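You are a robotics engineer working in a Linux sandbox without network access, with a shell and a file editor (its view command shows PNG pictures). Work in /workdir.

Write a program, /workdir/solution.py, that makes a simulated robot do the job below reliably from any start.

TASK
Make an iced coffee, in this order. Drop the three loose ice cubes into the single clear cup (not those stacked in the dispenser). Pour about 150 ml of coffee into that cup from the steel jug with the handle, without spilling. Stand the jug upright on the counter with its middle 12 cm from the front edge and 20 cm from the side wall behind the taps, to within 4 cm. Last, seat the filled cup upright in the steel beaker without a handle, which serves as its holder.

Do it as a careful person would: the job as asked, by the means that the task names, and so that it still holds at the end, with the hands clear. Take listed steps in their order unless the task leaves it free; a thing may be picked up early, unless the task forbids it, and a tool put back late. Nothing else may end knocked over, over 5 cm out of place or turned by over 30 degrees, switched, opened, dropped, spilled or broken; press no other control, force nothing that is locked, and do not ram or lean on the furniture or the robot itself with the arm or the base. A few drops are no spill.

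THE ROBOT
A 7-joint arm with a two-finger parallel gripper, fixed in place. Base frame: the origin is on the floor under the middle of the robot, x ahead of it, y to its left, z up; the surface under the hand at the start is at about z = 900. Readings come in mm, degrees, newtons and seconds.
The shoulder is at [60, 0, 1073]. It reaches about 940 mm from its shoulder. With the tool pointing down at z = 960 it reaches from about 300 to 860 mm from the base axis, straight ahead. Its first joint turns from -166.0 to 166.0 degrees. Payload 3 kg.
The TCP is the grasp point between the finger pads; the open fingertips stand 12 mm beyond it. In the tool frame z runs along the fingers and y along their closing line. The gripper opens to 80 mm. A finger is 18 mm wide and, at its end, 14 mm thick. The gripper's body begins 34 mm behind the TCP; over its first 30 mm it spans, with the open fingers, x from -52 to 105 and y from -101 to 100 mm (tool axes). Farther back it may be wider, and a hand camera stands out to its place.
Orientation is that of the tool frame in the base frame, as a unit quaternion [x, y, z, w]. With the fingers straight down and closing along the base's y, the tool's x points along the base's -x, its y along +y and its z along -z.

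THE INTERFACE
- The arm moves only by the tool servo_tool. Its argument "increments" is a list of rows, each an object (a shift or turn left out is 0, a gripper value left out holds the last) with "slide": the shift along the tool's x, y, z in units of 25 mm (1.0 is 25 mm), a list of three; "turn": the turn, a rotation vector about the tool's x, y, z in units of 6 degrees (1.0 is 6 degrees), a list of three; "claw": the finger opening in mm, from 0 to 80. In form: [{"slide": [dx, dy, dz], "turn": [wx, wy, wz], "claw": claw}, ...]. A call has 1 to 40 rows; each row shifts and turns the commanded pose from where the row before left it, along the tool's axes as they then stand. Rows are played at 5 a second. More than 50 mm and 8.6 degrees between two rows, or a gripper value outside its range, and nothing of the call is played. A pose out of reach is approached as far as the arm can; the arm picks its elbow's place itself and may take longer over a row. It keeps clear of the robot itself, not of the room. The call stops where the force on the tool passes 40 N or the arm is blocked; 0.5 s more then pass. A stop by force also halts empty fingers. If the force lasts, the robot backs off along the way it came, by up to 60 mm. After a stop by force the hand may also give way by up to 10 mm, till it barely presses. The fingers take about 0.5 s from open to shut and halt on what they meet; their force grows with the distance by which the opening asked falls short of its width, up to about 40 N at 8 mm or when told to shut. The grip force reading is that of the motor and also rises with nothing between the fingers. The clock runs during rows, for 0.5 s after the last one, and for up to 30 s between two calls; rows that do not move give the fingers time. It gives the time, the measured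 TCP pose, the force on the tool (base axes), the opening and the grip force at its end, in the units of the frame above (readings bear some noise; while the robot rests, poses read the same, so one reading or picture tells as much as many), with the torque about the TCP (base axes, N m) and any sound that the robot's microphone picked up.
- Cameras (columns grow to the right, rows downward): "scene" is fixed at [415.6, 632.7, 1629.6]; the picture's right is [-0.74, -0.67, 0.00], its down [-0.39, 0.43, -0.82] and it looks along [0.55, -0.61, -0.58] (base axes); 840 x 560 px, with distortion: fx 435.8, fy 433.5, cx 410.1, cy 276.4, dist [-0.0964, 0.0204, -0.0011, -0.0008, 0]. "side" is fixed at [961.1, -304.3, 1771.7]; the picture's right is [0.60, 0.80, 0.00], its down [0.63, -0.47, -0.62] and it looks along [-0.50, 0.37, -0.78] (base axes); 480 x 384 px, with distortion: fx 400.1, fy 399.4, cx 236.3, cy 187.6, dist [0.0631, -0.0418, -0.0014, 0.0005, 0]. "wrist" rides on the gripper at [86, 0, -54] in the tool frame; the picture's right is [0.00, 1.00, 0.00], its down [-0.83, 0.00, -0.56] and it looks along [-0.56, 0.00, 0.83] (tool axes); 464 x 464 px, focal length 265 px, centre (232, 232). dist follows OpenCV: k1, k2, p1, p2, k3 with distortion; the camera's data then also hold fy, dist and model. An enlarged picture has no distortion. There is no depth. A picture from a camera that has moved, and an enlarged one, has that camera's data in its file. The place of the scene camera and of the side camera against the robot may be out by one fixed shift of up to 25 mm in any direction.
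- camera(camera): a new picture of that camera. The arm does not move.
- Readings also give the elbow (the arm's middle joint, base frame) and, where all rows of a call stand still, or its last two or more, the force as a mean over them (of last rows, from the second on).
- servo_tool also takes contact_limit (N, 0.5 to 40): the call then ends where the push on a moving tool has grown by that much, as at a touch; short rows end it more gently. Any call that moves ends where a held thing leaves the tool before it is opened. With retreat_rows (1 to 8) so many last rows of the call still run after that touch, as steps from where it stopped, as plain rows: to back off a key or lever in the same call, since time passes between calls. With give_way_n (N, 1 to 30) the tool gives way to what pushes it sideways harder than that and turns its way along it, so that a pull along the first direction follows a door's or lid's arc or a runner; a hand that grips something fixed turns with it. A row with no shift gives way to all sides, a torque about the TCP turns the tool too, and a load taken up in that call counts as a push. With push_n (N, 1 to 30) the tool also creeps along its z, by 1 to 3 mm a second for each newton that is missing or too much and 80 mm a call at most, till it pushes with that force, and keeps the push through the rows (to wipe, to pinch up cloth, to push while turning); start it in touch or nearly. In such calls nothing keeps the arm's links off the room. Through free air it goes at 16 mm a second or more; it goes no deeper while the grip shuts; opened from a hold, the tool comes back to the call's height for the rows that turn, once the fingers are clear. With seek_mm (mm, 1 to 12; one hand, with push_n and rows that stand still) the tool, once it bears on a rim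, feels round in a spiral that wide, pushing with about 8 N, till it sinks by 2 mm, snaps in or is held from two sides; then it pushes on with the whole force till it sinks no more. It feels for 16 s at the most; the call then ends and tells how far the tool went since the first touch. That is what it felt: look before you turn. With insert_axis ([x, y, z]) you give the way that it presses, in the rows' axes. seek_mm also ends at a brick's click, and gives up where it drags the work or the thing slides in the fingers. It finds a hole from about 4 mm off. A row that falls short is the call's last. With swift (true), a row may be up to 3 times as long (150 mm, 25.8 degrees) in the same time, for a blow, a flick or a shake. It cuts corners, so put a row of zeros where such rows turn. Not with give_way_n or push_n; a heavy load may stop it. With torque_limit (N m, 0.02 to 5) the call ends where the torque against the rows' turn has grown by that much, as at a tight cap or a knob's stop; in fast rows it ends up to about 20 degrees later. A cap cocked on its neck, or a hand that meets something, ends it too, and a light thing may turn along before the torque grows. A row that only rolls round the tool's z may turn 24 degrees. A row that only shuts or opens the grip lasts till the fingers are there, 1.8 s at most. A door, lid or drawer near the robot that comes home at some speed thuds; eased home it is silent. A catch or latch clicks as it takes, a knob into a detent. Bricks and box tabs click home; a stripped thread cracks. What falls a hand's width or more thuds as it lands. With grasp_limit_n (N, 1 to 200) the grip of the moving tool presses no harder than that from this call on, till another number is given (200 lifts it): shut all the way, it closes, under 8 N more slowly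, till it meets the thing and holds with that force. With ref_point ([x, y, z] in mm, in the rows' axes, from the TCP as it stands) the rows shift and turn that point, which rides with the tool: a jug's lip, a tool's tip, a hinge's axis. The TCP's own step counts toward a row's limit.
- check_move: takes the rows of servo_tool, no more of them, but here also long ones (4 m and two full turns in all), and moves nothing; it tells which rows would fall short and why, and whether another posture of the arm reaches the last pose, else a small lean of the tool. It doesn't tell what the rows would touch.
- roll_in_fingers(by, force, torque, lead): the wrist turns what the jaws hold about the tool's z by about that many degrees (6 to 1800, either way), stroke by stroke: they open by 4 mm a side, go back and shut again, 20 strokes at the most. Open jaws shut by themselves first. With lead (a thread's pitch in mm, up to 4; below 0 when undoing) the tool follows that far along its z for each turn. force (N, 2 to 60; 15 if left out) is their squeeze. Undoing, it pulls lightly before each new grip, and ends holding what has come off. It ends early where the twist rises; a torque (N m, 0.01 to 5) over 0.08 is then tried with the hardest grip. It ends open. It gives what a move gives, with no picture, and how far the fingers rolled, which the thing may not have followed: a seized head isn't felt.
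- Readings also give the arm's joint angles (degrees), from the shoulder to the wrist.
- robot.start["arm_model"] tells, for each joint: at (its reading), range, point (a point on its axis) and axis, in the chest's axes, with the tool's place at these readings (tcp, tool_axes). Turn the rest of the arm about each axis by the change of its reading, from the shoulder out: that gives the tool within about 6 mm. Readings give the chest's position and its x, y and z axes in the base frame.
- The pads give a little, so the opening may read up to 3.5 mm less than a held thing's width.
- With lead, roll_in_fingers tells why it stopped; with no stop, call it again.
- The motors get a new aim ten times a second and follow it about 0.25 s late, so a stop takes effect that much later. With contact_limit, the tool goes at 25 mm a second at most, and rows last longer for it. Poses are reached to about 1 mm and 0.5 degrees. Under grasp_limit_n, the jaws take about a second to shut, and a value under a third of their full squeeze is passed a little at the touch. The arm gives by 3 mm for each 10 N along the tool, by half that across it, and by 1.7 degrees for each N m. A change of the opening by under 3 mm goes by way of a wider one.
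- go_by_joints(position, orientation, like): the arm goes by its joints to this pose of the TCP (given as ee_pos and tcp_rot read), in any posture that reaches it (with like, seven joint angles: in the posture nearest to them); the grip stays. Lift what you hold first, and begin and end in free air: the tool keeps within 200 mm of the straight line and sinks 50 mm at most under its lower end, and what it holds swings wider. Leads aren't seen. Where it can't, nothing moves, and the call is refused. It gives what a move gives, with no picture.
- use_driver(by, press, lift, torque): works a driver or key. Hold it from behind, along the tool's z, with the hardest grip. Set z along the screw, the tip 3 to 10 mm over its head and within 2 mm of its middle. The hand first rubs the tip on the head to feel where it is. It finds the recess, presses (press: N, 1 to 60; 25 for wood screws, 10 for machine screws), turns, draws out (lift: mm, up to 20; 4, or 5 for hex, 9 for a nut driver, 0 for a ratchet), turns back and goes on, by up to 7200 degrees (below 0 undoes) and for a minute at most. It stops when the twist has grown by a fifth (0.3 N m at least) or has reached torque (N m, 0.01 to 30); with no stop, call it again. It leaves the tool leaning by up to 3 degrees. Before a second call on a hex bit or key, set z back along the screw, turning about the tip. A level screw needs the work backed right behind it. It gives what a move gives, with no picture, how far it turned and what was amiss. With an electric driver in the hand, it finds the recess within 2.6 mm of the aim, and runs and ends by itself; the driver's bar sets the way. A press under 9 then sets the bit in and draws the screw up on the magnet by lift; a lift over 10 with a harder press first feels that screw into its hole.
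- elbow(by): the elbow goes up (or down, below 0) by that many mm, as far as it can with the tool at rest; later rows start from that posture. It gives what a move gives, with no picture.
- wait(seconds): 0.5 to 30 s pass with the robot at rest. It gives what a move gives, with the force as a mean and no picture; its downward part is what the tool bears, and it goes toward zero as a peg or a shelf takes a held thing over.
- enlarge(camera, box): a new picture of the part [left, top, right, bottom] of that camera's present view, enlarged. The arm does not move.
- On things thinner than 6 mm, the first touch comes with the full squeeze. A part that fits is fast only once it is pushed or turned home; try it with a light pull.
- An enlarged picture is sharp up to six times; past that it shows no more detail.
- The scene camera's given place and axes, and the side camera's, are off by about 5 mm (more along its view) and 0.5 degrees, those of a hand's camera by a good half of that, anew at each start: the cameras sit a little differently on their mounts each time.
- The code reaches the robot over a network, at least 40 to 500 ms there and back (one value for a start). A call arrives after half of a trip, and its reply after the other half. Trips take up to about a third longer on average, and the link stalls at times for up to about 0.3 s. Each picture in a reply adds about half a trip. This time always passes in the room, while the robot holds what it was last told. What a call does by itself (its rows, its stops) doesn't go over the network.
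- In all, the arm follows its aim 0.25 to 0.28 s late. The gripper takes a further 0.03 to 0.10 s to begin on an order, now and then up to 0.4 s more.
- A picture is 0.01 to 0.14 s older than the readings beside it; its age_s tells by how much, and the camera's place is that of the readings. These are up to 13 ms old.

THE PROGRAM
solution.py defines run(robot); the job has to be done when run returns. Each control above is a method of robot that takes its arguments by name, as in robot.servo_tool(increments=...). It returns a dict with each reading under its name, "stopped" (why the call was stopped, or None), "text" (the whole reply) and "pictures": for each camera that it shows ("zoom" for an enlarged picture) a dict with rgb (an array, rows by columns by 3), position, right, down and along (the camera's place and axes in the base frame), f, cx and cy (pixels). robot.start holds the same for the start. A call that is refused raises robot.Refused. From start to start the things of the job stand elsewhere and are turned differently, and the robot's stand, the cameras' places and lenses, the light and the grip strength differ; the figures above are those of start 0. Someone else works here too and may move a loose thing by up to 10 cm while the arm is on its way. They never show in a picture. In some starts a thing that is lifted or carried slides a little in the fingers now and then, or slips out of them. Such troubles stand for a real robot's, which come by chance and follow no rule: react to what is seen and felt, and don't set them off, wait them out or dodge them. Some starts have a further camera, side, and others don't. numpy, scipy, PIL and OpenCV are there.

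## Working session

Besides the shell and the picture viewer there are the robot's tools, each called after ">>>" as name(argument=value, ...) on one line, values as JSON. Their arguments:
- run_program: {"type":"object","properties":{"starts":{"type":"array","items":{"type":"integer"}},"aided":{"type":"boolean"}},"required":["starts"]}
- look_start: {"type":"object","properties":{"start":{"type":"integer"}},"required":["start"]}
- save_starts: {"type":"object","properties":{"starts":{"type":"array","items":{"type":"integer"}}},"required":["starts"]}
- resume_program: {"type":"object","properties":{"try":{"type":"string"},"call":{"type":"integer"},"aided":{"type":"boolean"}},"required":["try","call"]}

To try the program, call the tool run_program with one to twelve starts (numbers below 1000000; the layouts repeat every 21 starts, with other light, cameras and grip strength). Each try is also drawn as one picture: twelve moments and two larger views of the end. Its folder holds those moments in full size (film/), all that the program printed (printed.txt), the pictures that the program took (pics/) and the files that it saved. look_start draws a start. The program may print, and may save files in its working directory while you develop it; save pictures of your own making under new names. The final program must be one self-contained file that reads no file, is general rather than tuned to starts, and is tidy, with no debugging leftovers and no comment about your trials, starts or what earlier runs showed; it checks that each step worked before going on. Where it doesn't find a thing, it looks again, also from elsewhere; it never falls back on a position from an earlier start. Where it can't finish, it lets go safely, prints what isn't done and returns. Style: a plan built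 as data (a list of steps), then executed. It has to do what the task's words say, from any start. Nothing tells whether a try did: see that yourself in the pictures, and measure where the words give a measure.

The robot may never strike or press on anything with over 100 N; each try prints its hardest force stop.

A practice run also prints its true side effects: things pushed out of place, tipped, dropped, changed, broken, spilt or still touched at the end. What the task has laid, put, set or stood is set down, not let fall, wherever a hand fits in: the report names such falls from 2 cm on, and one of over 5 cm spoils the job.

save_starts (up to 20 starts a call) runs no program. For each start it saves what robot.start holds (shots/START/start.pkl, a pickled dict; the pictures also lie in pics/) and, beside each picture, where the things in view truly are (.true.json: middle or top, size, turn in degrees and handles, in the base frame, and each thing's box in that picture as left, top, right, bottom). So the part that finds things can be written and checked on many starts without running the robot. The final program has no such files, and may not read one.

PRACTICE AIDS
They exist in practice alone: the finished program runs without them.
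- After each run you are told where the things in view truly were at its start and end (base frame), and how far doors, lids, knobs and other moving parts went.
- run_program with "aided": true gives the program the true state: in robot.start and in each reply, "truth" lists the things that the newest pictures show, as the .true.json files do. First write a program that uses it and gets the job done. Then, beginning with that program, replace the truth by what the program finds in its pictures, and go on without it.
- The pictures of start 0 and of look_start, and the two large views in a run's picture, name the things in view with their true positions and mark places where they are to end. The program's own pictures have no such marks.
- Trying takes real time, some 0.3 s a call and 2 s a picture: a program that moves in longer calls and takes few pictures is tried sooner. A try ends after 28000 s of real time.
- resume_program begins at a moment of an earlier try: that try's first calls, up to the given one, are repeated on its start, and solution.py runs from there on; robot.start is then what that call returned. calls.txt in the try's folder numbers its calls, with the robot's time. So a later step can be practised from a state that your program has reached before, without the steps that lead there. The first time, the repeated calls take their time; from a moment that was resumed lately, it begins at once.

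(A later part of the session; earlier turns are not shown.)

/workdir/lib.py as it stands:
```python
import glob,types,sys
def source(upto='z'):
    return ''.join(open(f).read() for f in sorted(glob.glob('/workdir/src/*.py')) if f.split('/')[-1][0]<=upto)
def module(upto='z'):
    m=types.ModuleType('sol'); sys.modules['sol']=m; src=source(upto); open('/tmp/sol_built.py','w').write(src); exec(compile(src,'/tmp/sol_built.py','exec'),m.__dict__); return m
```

```bash
cd /workdir && cat src/f_motion.py src/g_ways.py; cat dev/log.py; cat d1.py; python3 build.py log
```

```text
# ---------------------------------------------------------------- moving

# The longest shift and turn of one row.
SWIFT, STEADY, SLOW, FEELING = (32, 8), (18, 5), (10, 2.5), (3, 1.5)
# The room that the links, the hand, the fingers and a load need at the least.
LEAST_ROOM = np.array([17, 7, 1, 2])[:, None, None]
ROUTE_STEPS = 24


@dataclass
class Ways:
    """Ways to do one thing: the tool's key poses for each (ways, keys, 4, 4), and what speaks against each."""
    keys: np.ndarray
    cost: np.ndarray
    opening: float
    load: np.ndarray = None  # balls in the tool's frame
    touches: tuple = ()      # the things that the hand or its load is meant to reach
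    split: int = 4           # checks between two keys

    def paths(self, chosen):
        keys = self.keys[chosen]
        between = line(keys[:, :-1], keys[:, 1:], self.split) if keys.shape[1] > 1 else keys[:, :0]
        return np.concatenate([keys[:, :1], between.reshape(len(keys), -1, 4, 4)], 1)


def reading_pose(reading):
    return at(reading["ee_pos"]) @ turned(Rotation.from_quat(reading["tcp_rot"]).as_rotvec())


def eased_chunks(keys, pace):
    """Poses a row apart along the keys, in chunks that fit one call and begin and end gently."""
    distance, angle = gap_between(keys[:-1], keys[1:])
    marks = np.concatenate([[0], np.cumsum(np.maximum(distance / pace[0], angle / pace[1]) + 1e-6)])
    chunks = int(np.ceil(marks[-1] / 36))
    size = marks[-1] / chunks
    rows = np.arange(int(np.ceil(size)) + (3 if size > 1 else 0))
    speed = np.minimum(np.minimum(rows + 1, len(rows) - rows) / 4, 1)
    for chunk in range(chunks):
        position = np.interp(size * (chunk + np.cumsum(speed) / speed.sum()), marks, np.arange(len(keys)))
        index = np.minimum(position.astype(int), len(keys) - 2)
        share = (position - index)[:, None]
        poses = turned(turn_between(keys[index], keys[index + 1]) * share) @ keys[index]
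        poses[:, :3, 3] = place(keys[index]) * (1 - share) + place(keys[index + 1]) * share
        yield poses


class Driver:
    """Moves the arm along paths that it has tried in its model first, and keeps the latest readings."""

    def __init__(self, robot, world):
        self.robot, self.world, self.arm = robot, world, Arm(robot.start)
        self.random = np.random.default_rng(0)
        self.note(robot.start)

    def note(self, reading):
        self.pose, self.joints = reading_pose(reading), np.array(reading["joint angles"], float)
        self.opening = reading["opening"]
        return reading

    def play(self, keys, pace, **options):
        """Pass through the key poses. Gives the reason if the arm was stopped."""
        for poses in eased_chunks(np.concatenate([self.pose[None], np.reshape(keys, (-1, 4, 4))]), pace):
            steps = inverse(np.concatenate([self.pose[None], poses[:-1]])) @ poses
            turns = np.degrees(turn_between(np.eye(4), steps))
            rows = [{"slide": (s / 25).tolist(), "turn": (t / 6).tolist()} for s, t in zip(place(steps), turns)]
            stopped = self.note(self.robot.servo_tool(increments=rows, **options))["stopped"]
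            distance, angle = gap_between(self.pose, poses[-1])
            if stopped or distance > 12 or angle > 4:
                return stopped or "the arm fell short"
        return None

    def move(self, keys, pace, **options):
        stopped = self.play(keys, pace, **options)
        if stopped:
            raise Trouble(stopped)

    def set_opening(self, width, **options):
        if options or abs(width - self.opening) > 3:
            self.note(self.robot.servo_tool(increments=[{"claw": width}], **options))

    def weigh(self, seconds):
        """What the tool bears, in newtons."""
        return -self.note(self.robot.wait(seconds=seconds))["mean force"][2]

    def margins(self, joints, poses, ways, near):
        """The room to spare round each part (parts, paths, steps); near the work, what is to be touched is left out."""
        world, touches = self.world, ways.touches if near else ()
        rooms = [world.arm_clearance(self.arm, joints), world.clearance(poses, HAND_BALLS, touches),
                 world.clearance(poses, finger_balls(ways.opening), touches, worktop=not near)]
        rooms.append(np.full_like(rooms[0], 99) if ways.load is None
                     else world.clearance(poses, ways.load, touches, worktop=not near))
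        return np.array(rooms) - LEAST_ROOM

    def judge(self, joints, ways, chosen):
        """The cost of the chosen ways when they are begun at these joints; infinite where they can't be done."""
        cost = np.full(len(chosen), np.inf)
        if len(chosen):
            paths = ways.paths(chosen)
            trail, smooth = self.arm.follow(joints, paths)
            least = self.margins(trail[smooth], paths[smooth], ways, near=True).min(-1)
            cost[smooth] = np.where(least.min(0) < 0, np.inf, 3 * np.exp(-least / 12).sum(0)
                                    + 2 * self.arm.strain(trail[smooth]).max(-1))
        return cost + ways.cost[chosen]

    def rate(self, ways, effort=0.0, swings=(-35, 0, 35)):
        """The least cost of each way in any posture; effort weighs how far the joints have to go to get there."""
        chosen, joints = self.arm.postures(ways.keys[:, 0], swings)
        cost = np.full(len(ways.keys), np.inf)
        np.minimum.at(cost, chosen, self.judge(joints, ways, chosen) + effort * length(joints - self.joints))
        return cost

    def prospect(self, ways):
        """What a later step will cost, without counting on a special posture or on one way alone."""
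        return np.sort(self.rate(ways, swings=(0,)))[:2].mean()

    def at_ease(self, point, reach=450, rise=200):
        """A point on the way from the shoulder to this one where the hand can turn freely."""
        away = (point - self.arm.shoulder) * (1, 1, 0)
        return self.arm.shoulder + away / length(away)[..., None] * reach + np.multiply(rise, (0, 0, 1))

    def routes(self, goal, count):
        """Random arcs from here to the goal. They turn either way round, and keep a load as upright as it is."""
        share = np.linspace(0, 1, ROUTE_STEPS + 1)[None, 1:, None]
        first, last = place(self.pose), place(goal)
        span = length(last - first)
        boldness = self.random.uniform(0, 1, (count, 1, 1))
        second, third = [end + boldness * (self.random.normal(size=(count, 1, 3)) * (30 + 0.25 * span)
                                           + self.random.uniform(0, 150 + 0.5 * span, (count, 1, 1)) * (0, 0, 1)
                                           + self.random.uniform(0, 1.2, (count, 1, 1)) ** 2 * (self.at_ease(end) - end))
                         for end in (first, last)]
        x, y, z, w = Rotation.from_rotvec(turn_between(self.pose, goal)).as_quat()
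        twist = wrap(2 * np.degrees(np.arctan2(z, w)))
        rest = turn_between(self.pose, turn("z", -twist) @ goal)
        twist = twist - 360 * np.sign(twist) * (self.random.uniform(size=(count, 1)) < abs(twist) / 400)
        early, late = self.random.uniform(0, 0.4, (2, count, 1, 1)) * boldness
        done = np.clip((share - early) / (1 - early - late), 0, 1)
        poses = turn("z", twist * done[..., 0]) @ turned(rest * done) @ self.pose
        poses[..., :3, 3] = ((1 - share) ** 3 * first + 3 * (1 - share) ** 2 * share * second
                             + 3 * (1 - share) * share ** 2 * third + share ** 3 * last)
        return poses

    def best_route(self, ways, way, count):
        """The best of some routes to the beginning of one way: (cost, poses)."""
        routes = self.routes(ways.keys[way, 0], count)
        trail, smooth = self.arm.follow(self.joints, routes)
        trail, routes = trail[smooth], routes[smooth]
        if not len(routes):
            return np.inf, None
        margins = self.margins(trail, routes, ways, near=False)
        here = self.margins(self.joints[None, None], self.pose[None, None], ways, near=False)
        needed = np.minimum(np.minimum(here, np.maximum(margins[..., -1:], 0)) - 3, 12)
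        stride = length(np.diff(place(routes), axis=1, prepend=np.tile(place(self.pose), (len(routes), 1, 1))))
        lowest = np.array([(0, 0, FINGER_TIP)]) if ways.load is None else ways.load[:, :3]
        height = apply(routes, lowest)[..., 2].min(-1) - COUNTER_HEIGHT
        cost = (4 * np.exp(-margins / 25).sum(0).mean(-1) + 2 * np.exp(-margins.min(-1) / 12).sum(0)
                + (stride * np.clip(1 - height / (TALLEST + 25), 0, 1)).sum(-1) / 60 + stride.sum(-1) / 600
                + self.arm.strain(trail).max(-1) * 2 + np.abs(np.diff(trail, axis=1)).max(-1).sum(-1) / 300)
        cost[(margins < needed).any((0, 2))] = np.inf
        best = np.argsort(cost)[:12]
        cost = cost[best] + self.judge(trail[best, -1], ways, np.full(len(best), way))
        return cost.min(), routes[best[cost.argmin()]]

    def travel(self, ways, pace, detours=2):
        """Go to the beginning of the best way that can be got to, and tell which one that is."""
        rating = self.rate(ways, effort=1 / 160)
        order = [way for way in np.argsort(rating) if np.isfinite(rating[way])]
        for tried, count in ((order[:3], 60), (order[:8], 150)):
            found = [(*self.best_route(ways, way, count), way) for way in tried]
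            cost, route, way = min(found, key=lambda option: option[0], default=(np.inf, None, None))
            if np.isfinite(cost):
                self.move(route, pace)
                return way
        if not order or not detours:
            raise BadGrip("no clear way leads there")
        stops = np.tile(ways.keys[order[:4], :1], (6, 1, 1, 1, 1))
        for stop, (reach, rise) in zip(stops, itertools.product((350, 450, 550), (120, 300))):
            stop[..., :3, 3] = self.at_ease(place(stop), reach, rise)
        stops = stops.reshape(-1, 1, 4, 4)
        self.travel(Ways(stops, self.random.uniform(0, 2, len(stops)), ways.opening, ways.load), pace, 0)
        return self.travel(ways, pace, detours - 1)


# ---------------------------------------------------------------- ways to look, grip, pour and set down
# A grip is the tool's pose in the frame of the thing that it holds.

STANDOFF = 100
POUR_FROM, POUR_LIMIT = 38, 80
POUR_SIDES = turn("z", np.arange(0, 360, 15))
JUG_GOAL = (120, 200)


@dataclass
class Grips:
    """A family of grips, and what speaks against each."""
    poses: np.ndarray
    cost: np.ndarray
    opening: float       # of the fingers, before the grip and after it
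    widths: tuple        # the openings that show the thing to be held
    squeeze: float = 200
    lift: int = 45


def cube_grips(opening=42):
    face, skew, lean, side = grid(range(0, 360, 90), (-24, -12, 0, 12, 24), range(-40, 41, 20), (-10, 0, 10))
    poses = turn("z", face + skew) @ turn("y", lean) @ turn("x", side) @ DOWN
    tips = np.transpose(grid((-9, 9), (-opening / 2 - 14, opening / 2 + 14), (FINGER_TIP,)))
    poses[:, :3, 3] = -4 * poses[:, :3, 2]
    poses[:, 2, 3] += 3 - apply(poses, tips)[..., 2].min(-1)
    cost = (skew / 22) ** 2 + (lean / 30) ** 2 + (side / 10) ** 2
    return Grips(poses, cost, opening, widths=(14, 30), squeeze=15, lift=STANDOFF)


def rim_grips(side, lean, flip, radius, height, taper):
    """On a vessel's wall, as deep as the palm allows, for the wall may slide. A lean raises the camera."""
    palm = 34 * np.cos(np.radians(lean)) - 20 * np.abs(np.sin(np.radians(lean)))
    depth = np.minimum(palm - 3 + taper / 3, 27)
    on_wall = turn("z", side) @ shift(0, radius, height) @ turn("x", -taper) @ shift(z=-depth)
    return Grips(on_wall @ DOWN @ turn("z", flip) @ turn("y", lean), (27 - depth) / 3.5, 28, (1, 7))


def jug_grips():
    """Left or right of the handle, best with the camera toward the spout; and which of them can pour.

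    A pinch on the handle itself can't keep the full jug from swinging.
    """
    right, back, lean, blind = grid((0, 1), range(-30, 46, 15), range(0, 31, 10), (0, 1))
    grips = rim_grips(np.where(right, 180 - back, back), lean, 180 * (right == blind), JUG_RIM, JUG_HEIGHT, JUG_TAPER)
    can_pour = (back >= 0) & np.where(blind, lean == 0, back + lean >= 25)
    grips.cost = grips.cost + 3 * blind * can_pour
    return grips, np.flatnonzero(can_pour)


CUP_SIDES = range(0, 360, 15)
CUP_GRIPS = rim_grips(*grid(CUP_SIDES, (-12, 0, 12, 24, 35, 45), (0, 180)), CUP_WALL, CUP_HEIGHT, CUP_TAPER)
JUG_GRIPS, POURING_GRIPS = jug_grips()
GRIPS = {"cube": cube_grips(), "cup": CUP_GRIPS, "jug": JUG_GRIPS}


@dataclass
class Hold:
    """A thing in the fingers."""
    thing: Thing
    grip: np.ndarray
    seen: bool = True

    def __post_init__(self):
        self.first_grip = self.grip

    def update(self, grip):
        """Take over a grip that was measured, unless it is as good as the known one."""
        self.seen = grip is not None
        if self.seen and np.greater(gap_between(grip, self.grip), (2.5, 3.5)).any():
            self.grip = grip

    def is_firm(self):
        slide = place(self.grip)[2] - place(self.first_grip)[2]
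        return self.seen and slide < 8 and tilt(self.grip @ inverse(self.first_grip)) < 16

    def balls(self):
        """The balls that cover it, in the tool's frame."""
        balls = LOAD_BALLS[self.thing.kind]
        return np.column_stack([apply(inverse(self.grip), balls[:, :3]), balls[:, 3]])


def ways_to_take(thing, prospects=0.0):
    grips = GRIPS[thing.kind]
    there = thing.pose @ grips.poses
    before = there @ shift(z=-STANDOFF) if thing.kind == "cube" else shift(z=STANDOFF) @ there
    return Ways(np.stack([before, there], 1), grips.cost + prospects, grips.opening, touches=(thing,))


def ways_to_drop(hold, cup):
    side, lean = grid(range(0, 360, 20), range(-45, 46, 15))
    there = cup.pose @ shift(z=CUP_HEIGHT + 2) @ turn("z", side) @ turn("y", lean) @ DOWN
    return Ways(np.stack([there @ shift(z=-70), there], 1), (lean / 30) ** 2, 30, hold.balls(), (cup,))


def pouring(angle):
    """The jug's pose at this tilt, in a frame at the cup's foot: its lip low over the cup, its belly clear."""
    behind = np.interp(angle, (0, POUR_FROM), (72, 13))
    above = 11 + 31 / np.tan(np.radians(np.maximum(angle, POUR_FROM)))
    return shift(-behind, 0, CUP_HEIGHT + above) @ turn("y", angle) @ shift(-JUG_LIP, 0, -JUG_HEIGHT)


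def ways_to_pour(hold, cup):
    angles = np.array([0, POUR_FROM / 2, POUR_FROM, 50, 63, POUR_LIMIT - 4])
    keys = cup.pose @ POUR_SIDES[:, None] @ pouring(angles) @ hold.grip
    return Ways(keys, np.zeros(len(keys)), 5, hold.balls(), touches=(hold.thing,), split=2)


def ways_to_set(hold, poses, cost=0.0, height=50, into=None):
    """Straight down from this height to one of the poses, and up again with open fingers."""
    keys = np.stack([shift(z=height) @ poses, poses, shift(z=STANDOFF) @ poses], 1) @ hold.grip
    return Ways(keys, np.zeros(len(keys)) + cost, GRIPS[hold.thing.kind].opening, hold.balls(), (hold.thing, into), split=3)


def jug_goals(world):
    """The goal comes to lie between the middle of the jug's body and that of the whole jug."""
    return world.standing(*JUG_GOAL, np.arange(0, 360, 15)) @ shift(-JUG_MIDDLE / 2)


def ways_to_stand(hold, world):
    return ways_to_set(hold, jug_goals(world))


def ways_to_seat(hold, beaker):
    seats = beaker.pose @ shift(z=BEAKER_SEAT) @ turn("z", np.arange(0, 360, 10))
    return ways_to_set(hold, seats, height=BEAKER_HEIGHT - BEAKER_SEAT + 25, into=beaker)


def free_places(world, thing, turns=(0,)):
    """Poses on bare worktop with room all round, and away from the jug's goal."""
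    x, y, angle = grid(range(150, 481, 55), range(290, 601, 50), turns)
    poses = world.standing(x, y, angle)
    room = world.distance(place(poses @ shift(z=15)), without=(thing,), worktop=False)
    return poses[(room > 85) & (np.hypot(x - DRAIN[0], y - DRAIN[1]) > DRAIN_RADIUS + 50)
                 & (np.hypot(x - JUG_GOAL[0], y - JUG_GOAL[1]) > 180)]


def viewpoints(point, distance):
    """Tool poses from which the hand camera has the point a little above the middle of its picture."""
    slant, side, roll = grid((0, 15, 30, 45), range(0, 360, 45), range(0, 360, 30))
    slant, side, roll = [values[(slant > 0) | (side == 0)] for values in (slant, side, roll)]
    sight = at(point) @ turn("z", side) @ turn("y", slant) @ DOWN @ turn("z", roll) @ shift(z=-distance)
    return sight @ turn("x", -14) @ inverse(CAMERA_IN_TOOL), (slant / 30) ** 2


def viewpoints_with(point, grip):
    """Tool poses round the point that keep the load upright and above everything."""
    side, x, y, z = grid(range(0, 360, 30), range(-150, 151, 75), range(-150, 151, 75), (135, 190))
    poses = shift(point[0], point[1], COUNTER_HEIGHT + z) @ turn("z", side) @ shift(x, y) @ grip
    sight = place(poses @ CAMERA_IN_TOOL) - point
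    slant = np.degrees(np.arccos(sight[:, 2] / length(sight)))
    return poses, (slant / 30) ** 2 + (z - 135) / 100

# ======== dev only: logging
import pickle,time,sys
NAMES={'ice cube':'cube','plastic cup':'cup','steel milk jug':'jug','steel beaker':'beaker'}
STATE=globals().setdefault('STATE',{}); LOG=[]; MOVES=[]
class Tap:
    def __init__(s,r): s.r=r; s.start=r.start; s.Refused=r.Refused; s.last=r.start; s.n=0
    def __getattr__(s,k):
        def f(**kw):
            s.last=getattr(s.r,k)(**kw); s.n+=1
            if s.last.get('stopped') and 'as much as was asked' not in s.last['stopped']: print('   STOP call',s.n,s.last['stopped'][:110])
            if s.last.get('heard'): MOVES.append(('heard',s.n,s.last['heard']))
            if k=='wait': MOVES.append(('wait',s.n,kw['seconds'],s.last['mean force'],s.last['torque'],s.last['opening']))
            return s.last
        return f
_picture=Worker.picture
def picture(self,*a,**k):
    v=_picture(self,*a,**k); r=self.robot.last; v.truth=[t for t in r.get('truth',[]) if t['name'] in NAMES]
    fr=sys._getframe(1); who=[]
    while fr and len(who)<4: who.append(fr.f_code.co_name); fr=fr.f_back
    if v.rgb is not None:
        LOG.append(dict(n=self.robot.n,who=who,png=cv2.imencode('.png',v.rgb)[1],pose=v.pose@inverse(self.mount),mount=self.mount,focus=v.focus,centre=v.centre,free=np.packbits(v.free),truth=v.truth,tool=self.driver.pose,opening=self.driver.opening,
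          held=self.hold and self.hold.thing.kind,grip=self.hold and self.hold.grip,first=self.hold and self.hold.first_grip,seen=self.hold and self.hold.seen,poured=self.poured,things=[(t.kind,t.pose) for t in self.world.things],counter=self.world.counter,time=r.get('time')))
    return v
Worker.picture=picture
_fit_near=fit_near
def fit_near(views,thing,pose,reach,turns):
    p,s=_fit_near(views,thing,pose,reach,turns)
    if len(views)==1 and LOG: LOG[-1].setdefault('fits',[]).append((thing.kind,pose,p,s,sys._getframe(2).f_code.co_name))
    return p,s
_print=print
def print(*a,**k): _print(f"[{STATE['robot'].n}/{len(LOG)-1}]" if 'robot' in STATE else '',*a,**k)
_play=Driver.play
def play(self,keys,pace,**o):
    K=np.concatenate([self.pose[None],np.reshape(keys,(-1,4,4))]); P=np.concatenate(list(eased_chunks(K,pace))); Q,ok=self.arm.follow(self.joints,P[None]); q0=self.joints
    s=_play(self,keys,pace,**o); d=np.abs(Q[0,-1]-self.joints).max()
    MOVES.append(('move',self.robot.n,q0,Q[0],self.joints,gap_between(self.pose,K[-1]),s,self.opening))
    if not s and (d>10 or not ok[0]): print('   joints off call',self.robot.n,ok[0],Q[0,-1].round(),self.joints.round())
    return s
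Driver.play=play
_run=run
def run(robot):
    r=Tap(robot); STATE['robot']=r; t=time.process_time()
    try: _run(r)
    finally:
        print('cpu',round(time.process_time()-t),'pictures',len(LOG))
        if LOG: pickle.dump(dict(log=LOG,moves=MOVES,start={k:v for k,v in robot.start.items() if k!='pictures'}),open('log.pkl','wb'))
# per-picture table: fits against truth, hold against truth
from ds import *
import sys
def rows(d,lo=0,hi=999,kinds=None):
    L=lg.load(d)
    for i,e in enumerate(L['log']):
        if not lo<=i<=hi: continue
        out=[]
        for k,p0,p,s,who in e.get('fits',[]):
            T=[true_pose(t) for t in e['truth'] if NAMES[t['name']]==k]
            if T:
                t=min(T,key=lambda t:length(place(t)-place(p))); er=(place(p)-place(t))[:2]
                out.append(f"{k}{'*' if who=='confirm' else ''} s{s:.2f} d{length(place(p)-place(p0)):.0f} e{length(er):.1f}"+(f"/{wrap(heading(p)-heading(t),PERIOD[k]):.0f}" if PERIOD[k] else ''))
            else: out.append(f"{k} s{s:.2f} untrue")
        h=''
        if e['held'] in('jug','cup'):
            k=e['held']; t=[t for t in e['truth'] if NAMES[t['name']]==k]; p=e['tool']@inverse(e['grip']); c=place(p@(shift(-18,0,55) if k=='jug' else shift(0,0,59)))
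            h=f"HOLD {k} seen{int(e['seen'])} depth{H[k]-place(e['grip'])[2]:.0f} sw{gap_between(e['grip'],e['first'])[1]:.0f} op{e['opening']:.1f} ml{e['poured']:.0f}"
            if t: h+=f" err{(p[:3,:3].T@(np.array(t[0]['centre'])-c)).round().astype(int)} tilt{tilt(p):.0f}/{t[0]['tilt']}"
        print(i,e['n'],'/'.join(e['who'][:2]),h,'|',' | '.join(out))
if __name__=='__main__': rows(sys.argv[1],*map(int,sys.argv[2:]))
1513 lines
```

>>> run_program(starts=[1,9,5,2], aided=true)

```text
start 1: the program ran to its end; ended at 412 s after 171 calls; force stops 0; side effects: none; picture: runs/027_start1/film.png
truly, at the start (base frame, mm): ice cube middle [450.0, -243.0, 909.0], turned 180.0 degrees; plastic cup middle [852.0, 19.0, 959.0], turned 178.0 degrees; ice cube middle [465.0, -133.0, 909.0], turned -121.0 degrees; ice cube middle [498.0, -249.0, 909.0], turned -115.0 degrees; steel milk jug middle [426.0, 53.0, 955.0], turned -77.0 degrees; right counter corner top [460.0, -80.0, 900.0], turned -90.0 degrees; steel beaker middle [758.0, 141.0, 944.0], turned -137.0 degrees; right pick-up tray middle [477.0, 276.0, 916.0], slid to 0.0 (shut 0.0, open 135.0)
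truly, at the end (base frame, mm): ice cube middle [758.0, 157.0, 984.0], turned -174.0 degrees; plastic cup middle [760.0, 140.0, 987.0], turned -169.0 degrees; ice cube middle [775.0, 129.0, 984.0], turned -5.0 degrees; ice cube middle [752.0, 129.0, 983.0], turned 98.0 degrees; steel milk jug middle [430.0, -197.0, 955.0], turned -27.0 degrees; right counter corner top [460.0, -80.0, 900.0], turned -90.0 degrees; steel beaker middle [760.0, 140.0, 944.0], turned -139.0 degrees; right pick-up tray middle [477.0, 276.0, 916.0], slid to 0.0 (shut 0.0, open 135.0); lungo key middle [1022.0, 13.0, 1254.0], slid to -0.0 (shut 0.0, open 2.0); americano key middle [1005.0, -34.0, 1254.0], slid to -0.0 (shut 0.0, open 2.0); hot water key middle [988.0, -81.0, 1254.0], slid to -0.0 (shut 0.0, open 2.0); rinse key middle [971.0, -128.0, 1254.0], slid to -0.0 (shut 0.0, open 2.0); drip grate middle [1047.0, -22.0, 988.0], turned -110.0 degrees
truly, parts that move: right pick-up tray slides from 0 (shut) to 135 (open) mm: 0 at the start, 0 to 0 on the way, 0 at the end; americano key slides from 0 (shut) to 2 (open) mm: -0 at the start, -0 to -0 on the way, -0 at the end; lungo key slides from 0 (shut) to 2 (open) mm: -0 at the start, -0 to -0 on the way, -0 at the end; hot water key slides from 0 (shut) to 2 (open) mm: -0 at the start, -0 to -0 on the way, -0 at the end; rinse key slides from 0 (shut) to 2 (open) mm: -0 at the start, -0 to -0 on the way, -0 at the end; stop key slides from 0 (shut) to 2 (open) mm: -0 at the start, -0 to -0 on the way, -0 at the end; middle pick-up tray slides from 0 (shut) to 135 (open) mm: 0 at the start, 0 to 0 on the way, 0 at the end
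[15/6] done: find the counter
[15/6] done: find the things
[33/12] done: drop ice cube 1 into the cup
[51/18] done: drop ice cube 2 into the cup
[69/24] done: drop ice cube 3 into the cup
[139/45] 145 ml are poured
[139/45] done: pour the coffee
[149/48] done: stand the jug at its place
[171/56] done: seat the cup in the beaker
[171/56] cpu 29 pictures 57

start 9: the program ran to its end; ended at 429 s after 178 calls; force stops 0; side effects: none; picture: runs/027_start9/film.png
truly, at the start (base frame, mm): ice cube middle [198.0, -338.0, 909.0], turned 27.0 degrees; plastic cup middle [682.0, -377.0, 959.0], turned 116.0 degrees; ice cube middle [163.0, -518.0, 909.0], turned 124.0 degrees; ice cube middle [282.0, -404.0, 909.0], turned -80.0 degrees; steel milk jug middle [360.0, -220.0, 955.0], turned 119.0 degrees; right counter corner top [198.0, -382.0, 900.0], turned -135.0 degrees; steel beaker middle [564.0, -513.0, 944.0], turned -42.0 degrees
truly, at the end (base frame, mm): ice cube middle [577.0, -505.0, 980.0], turned 71.0 degrees; plastic cup middle [564.0, -512.0, 983.0], turned 115.0 degrees; ice cube middle [548.0, -505.0, 980.0], turned 26.0 degrees; ice cube middle [564.0, -532.0, 979.0], turned -7.0 degrees; steel milk jug middle [91.0, -438.0, 955.0], turned -41.0 degrees; right counter corner top [198.0, -382.0, 900.0], turned -135.0 degrees; steel beaker middle [565.0, -511.0, 944.0], turned -40.0 degrees; lungo key middle [661.0, -714.0, 1254.0], slid to -0.0 (shut 0.0, open 2.0); double key middle [707.0, -693.0, 1254.0], slid to -0.0 (shut 0.0, open 2.0); americano key middle [616.0, -735.0, 1254.0], slid to -0.0 (shut 0.0, open 2.0); espresso key middle [752.0, -671.0, 1254.0], slid to -0.0 (shut 0.0, open 2.0); hot water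 key middle [571.0, -756.0, 1254.0], slid to -0.0 (shut 0.0, open 2.0); ristretto key middle [797.0, -650.0, 1254.0], slid to -0.0 (shut 0.0, open 2.0); standby key middle [761.0, -668.0, 1325.0], slid to -0.0 (shut 0.0, open 2.0); rinse key middle [526.0, -777.0, 1254.0], slid to -0.0 (shut 0.0, open 2.0); stop key middle [480.0, -798.0, 1254.0], slid to -0.0 (shut 0.0, open 2.0)
truly, parts that move: right pick-up tray slides from 0 (shut) to 135 (open) mm: 0 at the start, 0 to 0 on the way, 0 at the end; americano key slides from 0 (shut) to 2 (open) mm: -0 at the start, -0 to -0 on the way, -0 at the end; lungo key slides from 0 (shut) to 2 (open) mm: -0 at the start, -0 to -0 on the way, -0 at the end; hot water key slides from 0 (shut) to 2 (open) mm: -0 at the start, -0 to -0 on the way, -0 at the end; double key slides from 0 (shut) to 2 (open) mm: -0 at the start, -0 to -0 on the way, -0 at the end; rinse key slides from 0 (shut) to 2 (open) mm: -0 at the start, -0 to -0 on the way, -0 at the end; espresso key slides from 0 (shut) to 2 (open) mm: -0 at the start, -0 to -0 on the way, -0 at the end; stop key slides from 0 (shut) to 2 (open) mm: -0 at the start, -0 to -0 on the way, -0 at the end
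[15/6] done: find the counter
[15/6] done: find the things
[33/12] done: drop ice cube 1 into the cup
[51/18] done: drop ice cube 2 into the cup
[70/24] done: drop ice cube 3 into the cup
[80/28] pour the coffee: the jug doesn't sit in the fingers as it should
[144/45] 149 ml are poured
[144/45] done: pour the coffee
[156/49] done: stand the jug at its place
[178/57] done: seat the cup in the beaker
[178/57] cpu 29 pictures 58

start 5: the program ran to its end; ended at 449 s after 175 calls; force stops 0; side effects: none; picture: runs/027_start5/film.png
truly, at the start (base frame, mm): ice cube middle [500.0, 12.0, 909.0], turned -96.0 degrees; plastic cup middle [727.0, 51.0, 959.0], turned 17.0 degrees; ice cube middle [363.0, -95.0, 909.0], turned 164.0 degrees; ice cube middle [471.0, -50.0, 909.0], turned 46.0 degrees; steel milk jug middle [477.0, 118.0, 955.0], turned 144.0 degrees; right counter corner top [410.0, -30.0, 900.0], turned -90.0 degrees; steel beaker middle [865.0, 395.0, 944.0], turned 146.0 degrees
truly, at the end (base frame, mm): ice cube middle [868.0, 403.0, 981.0], turned -111.0 degrees; plastic cup middle [864.0, 397.0, 982.0], turned 92.0 degrees; ice cube middle [860.0, 380.0, 981.0], turned 156.0 degrees; ice cube middle [844.0, 403.0, 979.0], turned 26.0 degrees; steel milk jug middle [377.0, -148.0, 955.0], turned -1.0 degrees; right counter corner top [410.0, -30.0, 900.0], turned -90.0 degrees; steel beaker middle [864.0, 397.0, 944.0], turned 143.0 degrees; ristretto key middle [1024.0, 204.0, 1254.0], slid to -0.0 (shut 0.0, open 2.0); americano key middle [955.0, 16.0, 1254.0], slid to -0.0 (shut 0.0, open 2.0); hot water key middle [938.0, -31.0, 1254.0], slid to -0.0 (shut 0.0, open 2.0); drip grate middle [997.0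, 27.0, 988.0], turned -110.0 degrees
truly, parts that move: right pick-up tray slides from 0 (shut) to 135 (open) mm: 0 at the start, 0 to 0 on the way, 0 at the end; americano key slides from 0 (shut) to 2 (open) mm: -0 at the start, -0 to -0 on the way, -0 at the end; hot water key slides from 0 (shut) to 2 (open) mm: -0 at the start, -0 to -0 on the way, -0 at the end; lungo key slides from 0 (shut) to 2 (open) mm: -0 at the start, -0 to -0 on the way, -0 at the end; rinse key slides from 0 (shut) to 2 (open) mm: -0 at the start, -0 to -0 on the way, -0 at the end; double key slides from 0 (shut) to 2 (open) mm: -0 at the start, -0 to -0 on the way, -0 at the end; stop key slides from 0 (shut) to 2 (open) mm: -0 at the start, -0 to -0 on the way, -0 at the end; espresso key slides from 0 (shut) to 2 (open) mm: -0 at the start, -0 to -0 on the way, -0 at the end
[15/6] done: find the counter
[15/6] done: find the things
[33/12] done: drop ice cube 1 into the cup
[51/18] done: drop ice cube 2 into the cup
[69/24] done: drop ice cube 3 into the cup
[143/46] 152 ml are poured
[143/46] done: pour the coffee
[153/49] done: stand the jug at its place
[175/57] done: seat the cup in the beaker
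[175/57] cpu 31 pictures 58

start 2: the program ran to its end; ended at 445 s after 175 calls; force stops 0; side effects: none; picture: runs/027_start2/film.png
truly, at the start (base frame, mm): ice cube middle [845.0, -33.0, 909.0], turned -38.0 degrees; plastic cup middle [739.0, 388.0, 959.0], turned 41.0 degrees; ice cube middle [709.0, 34.0, 909.0], turned 79.0 degrees; ice cube middle [689.0, -66.0, 909.0], turned -13.0 degrees; steel milk jug middle [576.0, 145.0, 955.0], turned -68.0 degrees; right counter corner top [665.0, 57.0, 900.0], turned -45.0 degrees; steel beaker middle [635.0, 706.0, 944.0], turned -149.0 degrees
truly, at the end (base frame, mm): ice cube middle [635.0, 723.0, 982.0], turned 112.0 degrees; plastic cup middle [636.0, 706.0, 982.0], turned 32.0 degrees; ice cube middle [653.0, 695.0, 980.0], turned 60.0 degrees; ice cube middle [622.0, 695.0, 981.0], turned -170.0 degrees; steel milk jug middle [722.0, -46.0, 955.0], turned 62.0 degrees; right counter corner top [665.0, 57.0, 900.0], turned -45.0 degrees; steel beaker middle [636.0, 706.0, 944.0], turned -148.0 degrees; ristretto key middle [933.0, 656.0, 1254.0], slid to -0.0 (shut 0.0, open 2.0); middle pick-up tray middle [281.0, 464.0, 916.0], slid to 0.0 (shut 0.0, open 135.0); espresso key middle [954.0, 611.0, 1254.0], slid to -0.0 (shut 0.0, open 2.0); standby key middle [950.0, 620.0, 1325.0], slid to -0.0 (shut 0.0, open 2.0); right pick-up tray middle [425.0, 320.0, 916.0], slid to 0.0 (shut 0.0, open 135.0); double key middle [975.0, 565.0, 1254.0], slid to -0.0 (shut 0.0, open 2.0)
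truly, parts that move: right pick-up tray slides from 0 (shut) to 135 (open) mm: 0 at the start, 0 to 0 on the way, 0 at the end; hot water key slides from 0 (shut) to 2 (open) mm: -0 at the start, -0 to -0 on the way, -0 at the end; americano key slides from 0 (shut) to 2 (open) mm: -0 at the start, -0 to -0 on the way, -0 at the end; rinse key slides from 0 (shut) to 2 (open) mm: -0 at the start, -0 to -0 on the way, -0 at the end; lungo key slides from 0 (shut) to 2 (open) mm: -0 at the start, -0 to -0 on the way, -0 at the end; stop key slides from 0 (shut) to 2 (open) mm: -0 at the start, -0 to -0 on the way, -0 at the end; double key slides from 0 (shut) to 2 (open) mm: -0 at the start, -0 to -0 on the way, -0 at the end; espresso key slides from 0 (shut) to 2 (open) mm: -0 at the start, -0 to -0 on the way, -0 at the end
[15/6] done: find the counter
[15/6] done: find the things
[33/12] done: drop ice cube 1 into the cup
[51/18] done: drop ice cube 2 into the cup
[69/24] done: drop ice cube 3 into the cup
[143/46] 157 ml are poured
[143/46] done: pour the coffee
[153/49] done: stand the jug at its place
[175/57] done: seat the cup in the beaker
[175/57] cpu 29 pictures 58
```

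```bash
cd /workdir && for s in 9 2; do echo == $s; python3 d1.py runs/027_start$s 24 60 2>&1 | cut -c1-200; done; cat ds.py | head -40; cat lg.py
```

```text
== 9
Traceback (most recent call last):
  File "/workdir/d1.py", line 21, in <module>
    if __name__=='__main__': rows(sys.argv[1],*map(int,sys.argv[2:]))
                             ~~~~^^^^^^^^^^^^^^^^^^^^^^^^^^^^^^^^^^^^
  File "/workdir/d1.py", line 5, in rows
    L=lg.load(d)
  File "/workdir/lg.py", line 2, in load
    def load(d): return pickle.load(open(f'/workdir/runs/{d}/log.pkl','rb'))
                                    ~~~~^^^^^^^^^^^^^^^^^^^^^^^^^^^^^^^^^^^
FileNotFoundError: [Errno 2] No such file or directory: '/workdir/runs/runs/027_start9/log.pkl'
== 2
Traceback (most recent call last):
  File "/workdir/d1.py", line 21, in <module>
    if __name__=='__main__': rows(sys.argv[1],*map(int,sys.argv[2:]))
                             ~~~~^^^^^^^^^^^^^^^^^^^^^^^^^^^^^^^^^^^^
  File "/workdir/d1.py", line 5, in rows
    L=lg.load(d)
  File "/workdir/lg.py", line 2, in load
    def load(d): return pickle.load(open(f'/workdir/runs/{d}/log.pkl','rb'))
                                    ~~~~^^^^^^^^^^^^^^^^^^^^^^^^^^^^^^^^^^^
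FileNotFoundError: [Errno 2] No such file or directory: '/workdir/runs/runs/027_start2/log.pkl'
import lib,lg,pickle,os,numpy as np
m=lib.module(); globals().update({k:v for k,v in vars(m).items() if k[0]!='_'}); np.set_printoptions(precision=2,suppress=True,linewidth=200)
exec(open('dev/truth_eyes.py').read().split('STATE={}')[0])
try: MOUNTS=pickle.load(open('/workdir/mounts.pkl','rb'))
except: MOUNTS={}
def run_data(d):
    L=lg.load(d)
    if d not in MOUNTS:
        MOUNTS[d]=fit_mount([lg.view(m,e) for e in L['log'][:3]],L['log'][0]['opening']); pickle.dump(MOUNTS,open('/workdir/mounts.pkl','wb'))
    L['mount']=MOUNTS[d]; return L
def view_of(L,e):
    v=lg.view(m,e); v.pose=v.pose@L['mount']; return v
H={'cube':19,'cup':118,'jug':110,'beaker':88}
def cases(kind,near=260,runs=None,share=0.8):
    for d in runs or lg.runs():
        L=run_data(d)
        for i,e in enumerate(L['log']):
            for t in e['truth']:
                if NAMES[t['name']]==kind and t['foot_top_z'][0]<901.5 and t['tilt']<3 and e['held']!=kind:
                    p=true_pose(t); top=p@shift(z=H[kind])
                    if length(place(top)-place(e['pose']))<near:
                        v=view_of(L,e)
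                        if v.shows(apply(top,ring(40 if kind!='cube' else 12,0,24))).mean()>=share: yield (d,i,e['who'][0]),v,p
import pickle,glob,numpy as np,cv2
def load(d): return pickle.load(open(f'/workdir/runs/{d}/log.pkl','rb'))
def img(e): return cv2.imdecode(e['png'],1)
def bgr(e): return img(e)[...,::-1].copy()
def runs(): return sorted(f.split('/')[-2] for f in glob.glob('/workdir/runs/*/log.pkl') if f.split('/')[-2][:3] not in('020','021','017'))
def view(m,e):
    return m.View(e['pose'].copy(),e['focus'],e['centre'],rgb=img(e),free=np.unpackbits(e['free']).reshape(464,464).astype(bool))
```

View /workdir/runs/027_start9/film.png

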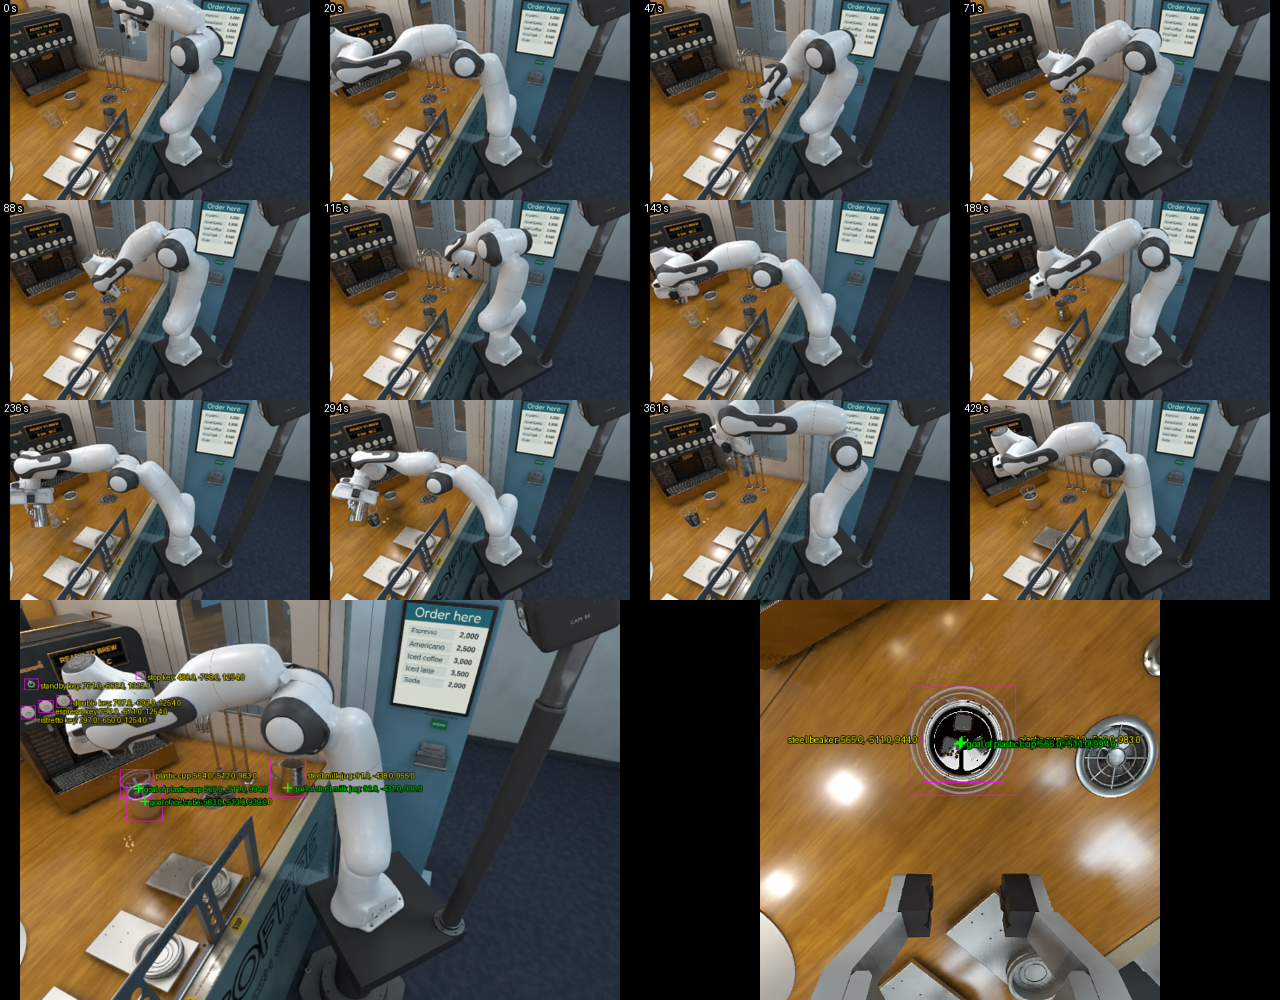

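```bash
cd /workdir && for s in 9 2; do echo == $s; python3 d1.py 027_start$s 24 60 2>&1 | cut -c1-200; done; ls runs/027_start9 runs/027_start9/film; cat runs/027_start9/printed.txt | tail -5
```

```text
== 9
24 68 expect/drop_cube  | cup* s0.69 d1 e3.1
25 72 look_at/inspect  | jug* s1.15 d1 e1.8/0
26 74 expect/take  | jug* s0.86 d1 e1.1/0
27 77 expect/take  | 
28 80 take/take_jug_to_pour HOLD jug seen0 depth27 sw0 op4.3 ml0 err[-1 -2 -1] tilt1/1 | 
29 82 set_down_at/put_aside HOLD jug seen0 depth27 sw0 op4.3 ml0 err[-1 -3  0] tilt0/0 | 
30 88 look_at/inspect  | jug* s1.16 d3 e2.3/1
31 90 expect/take  | jug* s0.87 d1 e1.9/-1
32 93 expect/take  | 
33 96 take/take_jug_to_pour HOLD jug seen1 depth21 sw1 op4.5 ml0 err[1 2 3] tilt1/2 | 
34 99 look_at/inspect HOLD jug seen1 depth21 sw1 op4.5 ml0 err[2 2 2] tilt0/1 | cup* s0.68 d2 e1.6
35 101 expect/pour HOLD jug seen1 depth21 sw1 op4.5 ml0 err[2 2 3] tilt0/1 | 
36 103 expect/pour HOLD jug seen1 depth21 sw1 op4.5 ml0 err[2 2 3] tilt38/39 | 
37 107 expect/pour HOLD jug seen1 depth21 sw1 op4.5 ml-2 err[2 2 3] tilt42/43 | 
38 111 expect/pour HOLD jug seen1 depth21 sw1 op4.5 ml5 err[2 3 3] tilt46/46 | 
39 115 expect/pour HOLD jug seen1 depth21 sw1 op4.5 ml8 err[2 2 3] tilt50/50 | 
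40 119 expect/pour HOLD jug seen1 depth21 sw1 op4.5 ml22 err[2 1 3] tilt54/54 | 
41 123 expect/pour HOLD jug seen1 depth21 sw1 op4.5 ml43 err[2 1 3] tilt58/58 | 
42 127 expect/pour HOLD jug seen1 depth21 sw1 op4.5 ml81 err[2 2 3] tilt62/62 | 
43 131 expect/pour HOLD jug seen1 depth21 sw1 op4.5 ml125 err[3 2 3] tilt66/66 | 
44 135 expect/pour HOLD jug seen1 depth21 sw1 op4.5 ml137 err[2 2 2] tilt68/68 | 
45 139 expect/pour HOLD jug seen1 depth21 sw1 op4.4 ml144 err[3 2 3] tilt69/69 | 
46 145 stand_jug/carry_out HOLD jug seen1 depth21 sw1 op4.4 ml149 err[3 2 3] tilt0/2 | 
47 148 set_down_at/stand_jug HOLD jug seen1 depth26 sw1 op4.6 ml149 err[ 4  3 -4] tilt1/4 | 
48 154 look_at/inspect  | jug* s1.03 d9 e1.7/-0
49 156 look_at/inspect  | jug* s1.00 d1 e1.8/-0
50 158 look_at/inspect  | beaker* s0.81 d1 e2.0
51 160 look_at/inspect  | cup* s0.94 d2 e0.2
52 162 expect/take  | cup* s0.85 d2 e2.3
53 165 expect/take  | cup* s0.53 d2 e0.7
54 168 take/seat_cup HOLD cup seen1 depth25 sw0 op3.0 ml149 err[-1  0  0] tilt0/2 | 
55 170 look_at/inspect HOLD cup seen1 depth25 sw0 op2.1 ml149 err[-1 -1  0] tilt0/3 | beaker* s0.83 d1 e2.0
56 172 expect/seat_cup HOLD cup seen1 depth25 sw0 op2.1 ml149 err[ 0 -1 -1] tilt0/3 | beaker* s0.75 d1 e1.5
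57 178 look_at/inspect  | cup* s0.88 d3 e3.8
== 2
24 67 expect/drop_cube  | cup* s0.71 d1 e1.6
25 71 look_at/inspect  | jug* s1.06 d2 e1.2/-0
26 73 look_at/inspect  | cup* s0.77 d1 e2.9
27 75 expect/take  | cup* s0.71 d2 e0.9
28 78 expect/take  | cup* s0.59 d2 e2.4
29 81 take/shift_thing HOLD cup seen1 depth25 sw0 op1.7 ml0 err[0 1 0] tilt0/2 | 
30 83 set_down_at/shift_thing HOLD cup seen1 depth25 sw0 op1.7 ml0 err[0 2 0] tilt0/2 | 
31 89 look_at/inspect  | cup* s0.77 d2 e2.0
32 91 look_at/inspect  | jug* s1.08 d0 e1.1/-0
33 93 expect/take  | jug* s0.95 d2 e1.0/-1
34 96 expect/take  | 
35 99 take/take_jug_to_pour HOLD jug seen1 depth26 sw0 op4.3 ml0 err[0 2 0] tilt1/2 | 
36 102 look_at/inspect HOLD jug seen1 depth26 sw0 op4.3 ml0 err[ 0  2 -1] tilt0/1 | cup* s0.71 d1 e1.9
37 104 expect/pour HOLD jug seen1 depth26 sw0 op4.3 ml0 err[ 0  2 -1] tilt0/1 | cup* s0.57 d0 e1.8
38 106 expect/pour HOLD jug seen1 depth26 sw0 op4.3 ml0 err[ 1  2 -1] tilt38/37 | 
39 110 expect/pour HOLD jug seen1 depth26 sw0 op4.3 ml-26 err[ 1  2 -1] tilt42/41 | 
40 114 expect/pour HOLD jug seen1 depth26 sw0 op4.3 ml16 err[1 2 0] tilt46/45 | 
41 118 expect/pour HOLD jug seen1 depth26 sw0 op4.2 ml4 err[ 1  1 -1] tilt50/49 | 
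42 122 expect/pour HOLD jug seen1 depth26 sw0 op4.2 ml9 err[ 1  2 -1] tilt54/53 | 
43 126 expect/pour HOLD jug seen1 depth26 sw0 op4.2 ml35 err[1 2 0] tilt58/57 | 
44 130 expect/pour HOLD jug seen1 depth26 sw0 op4.2 ml72 err[1 3 0] tilt62/61 | 
45 134 expect/pour HOLD jug seen1 depth26 sw0 op4.2 ml101 err[1 2 0] tilt66/65 | 
46 138 expect/pour HOLD jug seen1 depth26 sw0 op4.2 ml131 err[ 1  3 -1] tilt70/68 | 
47 144 stand_jug/carry_out HOLD jug seen1 depth26 sw0 op4.2 ml157 err[ 1  2 -1] tilt0/2 | 
48 147 set_down_at/stand_jug HOLD jug seen1 depth26 sw0 op4.2 ml157 err[ 1  2 -1] tilt0/2 | 
49 153 look_at/inspect  | jug* s1.10 d6 e1.1/-1
50 155 look_at/inspect  | beaker* s0.76 d2 e2.0
51 157 look_at/inspect  | cup* s0.91 d1 e1.6
52 159 expect/take  | cup* s0.82 d0 e1.2
53 162 expect/take  | cup* s0.91 d1 e2.0
54 165 take/seat_cup HOLD cup seen1 depth7 sw0 op3.0 ml157 err[1 1 0] tilt0/2 | 
55 167 look_at/inspect HOLD cup seen1 depth7 sw0 op3.0 ml157 err[1 0 0] tilt0/1 | beaker* s0.84 d0 e2.1
56 169 expect/seat_cup HOLD cup seen1 depth7 sw0 op3.0 ml157 err[2 1 0] tilt0/2 | 
57 175 look_at/inspect  | cup* s0.87 d1 e2.0
runs/027_start9:
calls.txt
film
film.png
log.pkl
pics
printed.txt
solution.py

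runs/027_start9/film:
00_0s.png
01_20s.png
02_47s.png
03_71s.png
04_88s.png
05_115s.png
06_143s.png
07_189s.png
08_236s.png
09_294s.png
10_361s.png
11_429s.png
[144/45] 149 ml are poured
[144/45] done: pour the coffee
[156/49] done: stand the jug at its place
[178/57] done: seat the cup in the beaker
[178/57] cpu 29 pictures 58
```

```bash
cd /workdir && cat d2.py; python3 d2.py 1 027_start9:28 027_start9:29 027_start9:33 027_start9:47 027_start2:35 027_start2:54 027_start9:54 027_start2:29
```

```text
# montage of logged pictures with overlays: d2.py run:i run:i ...
from ds import *
import sys,mont
ims=[];lab=[]
for a in sys.argv[2:]:
    d,i=a.split(':'); L=lg.load(d); e=L['log'][int(i)]; v=lg.view(m,e); v.pose=v.pose@e['mount']; z=float(sys.argv[1]); im=cv2.resize(lg.bgr(e),None,fx=z,fy=z)
    def dots(P,col):
        for x,y in zip(*v.project(P)): cv2.circle(im,(int(x*z),int(y*z)),1,col,-1)
    if e['held'] in('jug','cup'):
        dots(apply(e['tool']@inverse(e['first']),SHAPES[e['held']].edges[:,0]),(255,0,0)); dots(apply(e['tool']@inverse(e['grip']),SHAPES[e['held']].edges[:,0]),(0,255,0))
    for k,p0,p,s,who in e.get('fits',[]): dots(apply(p,SHAPES[k].edges[:,0]),(0,0,255))
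    ims.append(im); lab.append(a[4:])
mont.montage(ims,3 if len(ims)<10 and z>=1 else 4,'v/s.png',lab)
```

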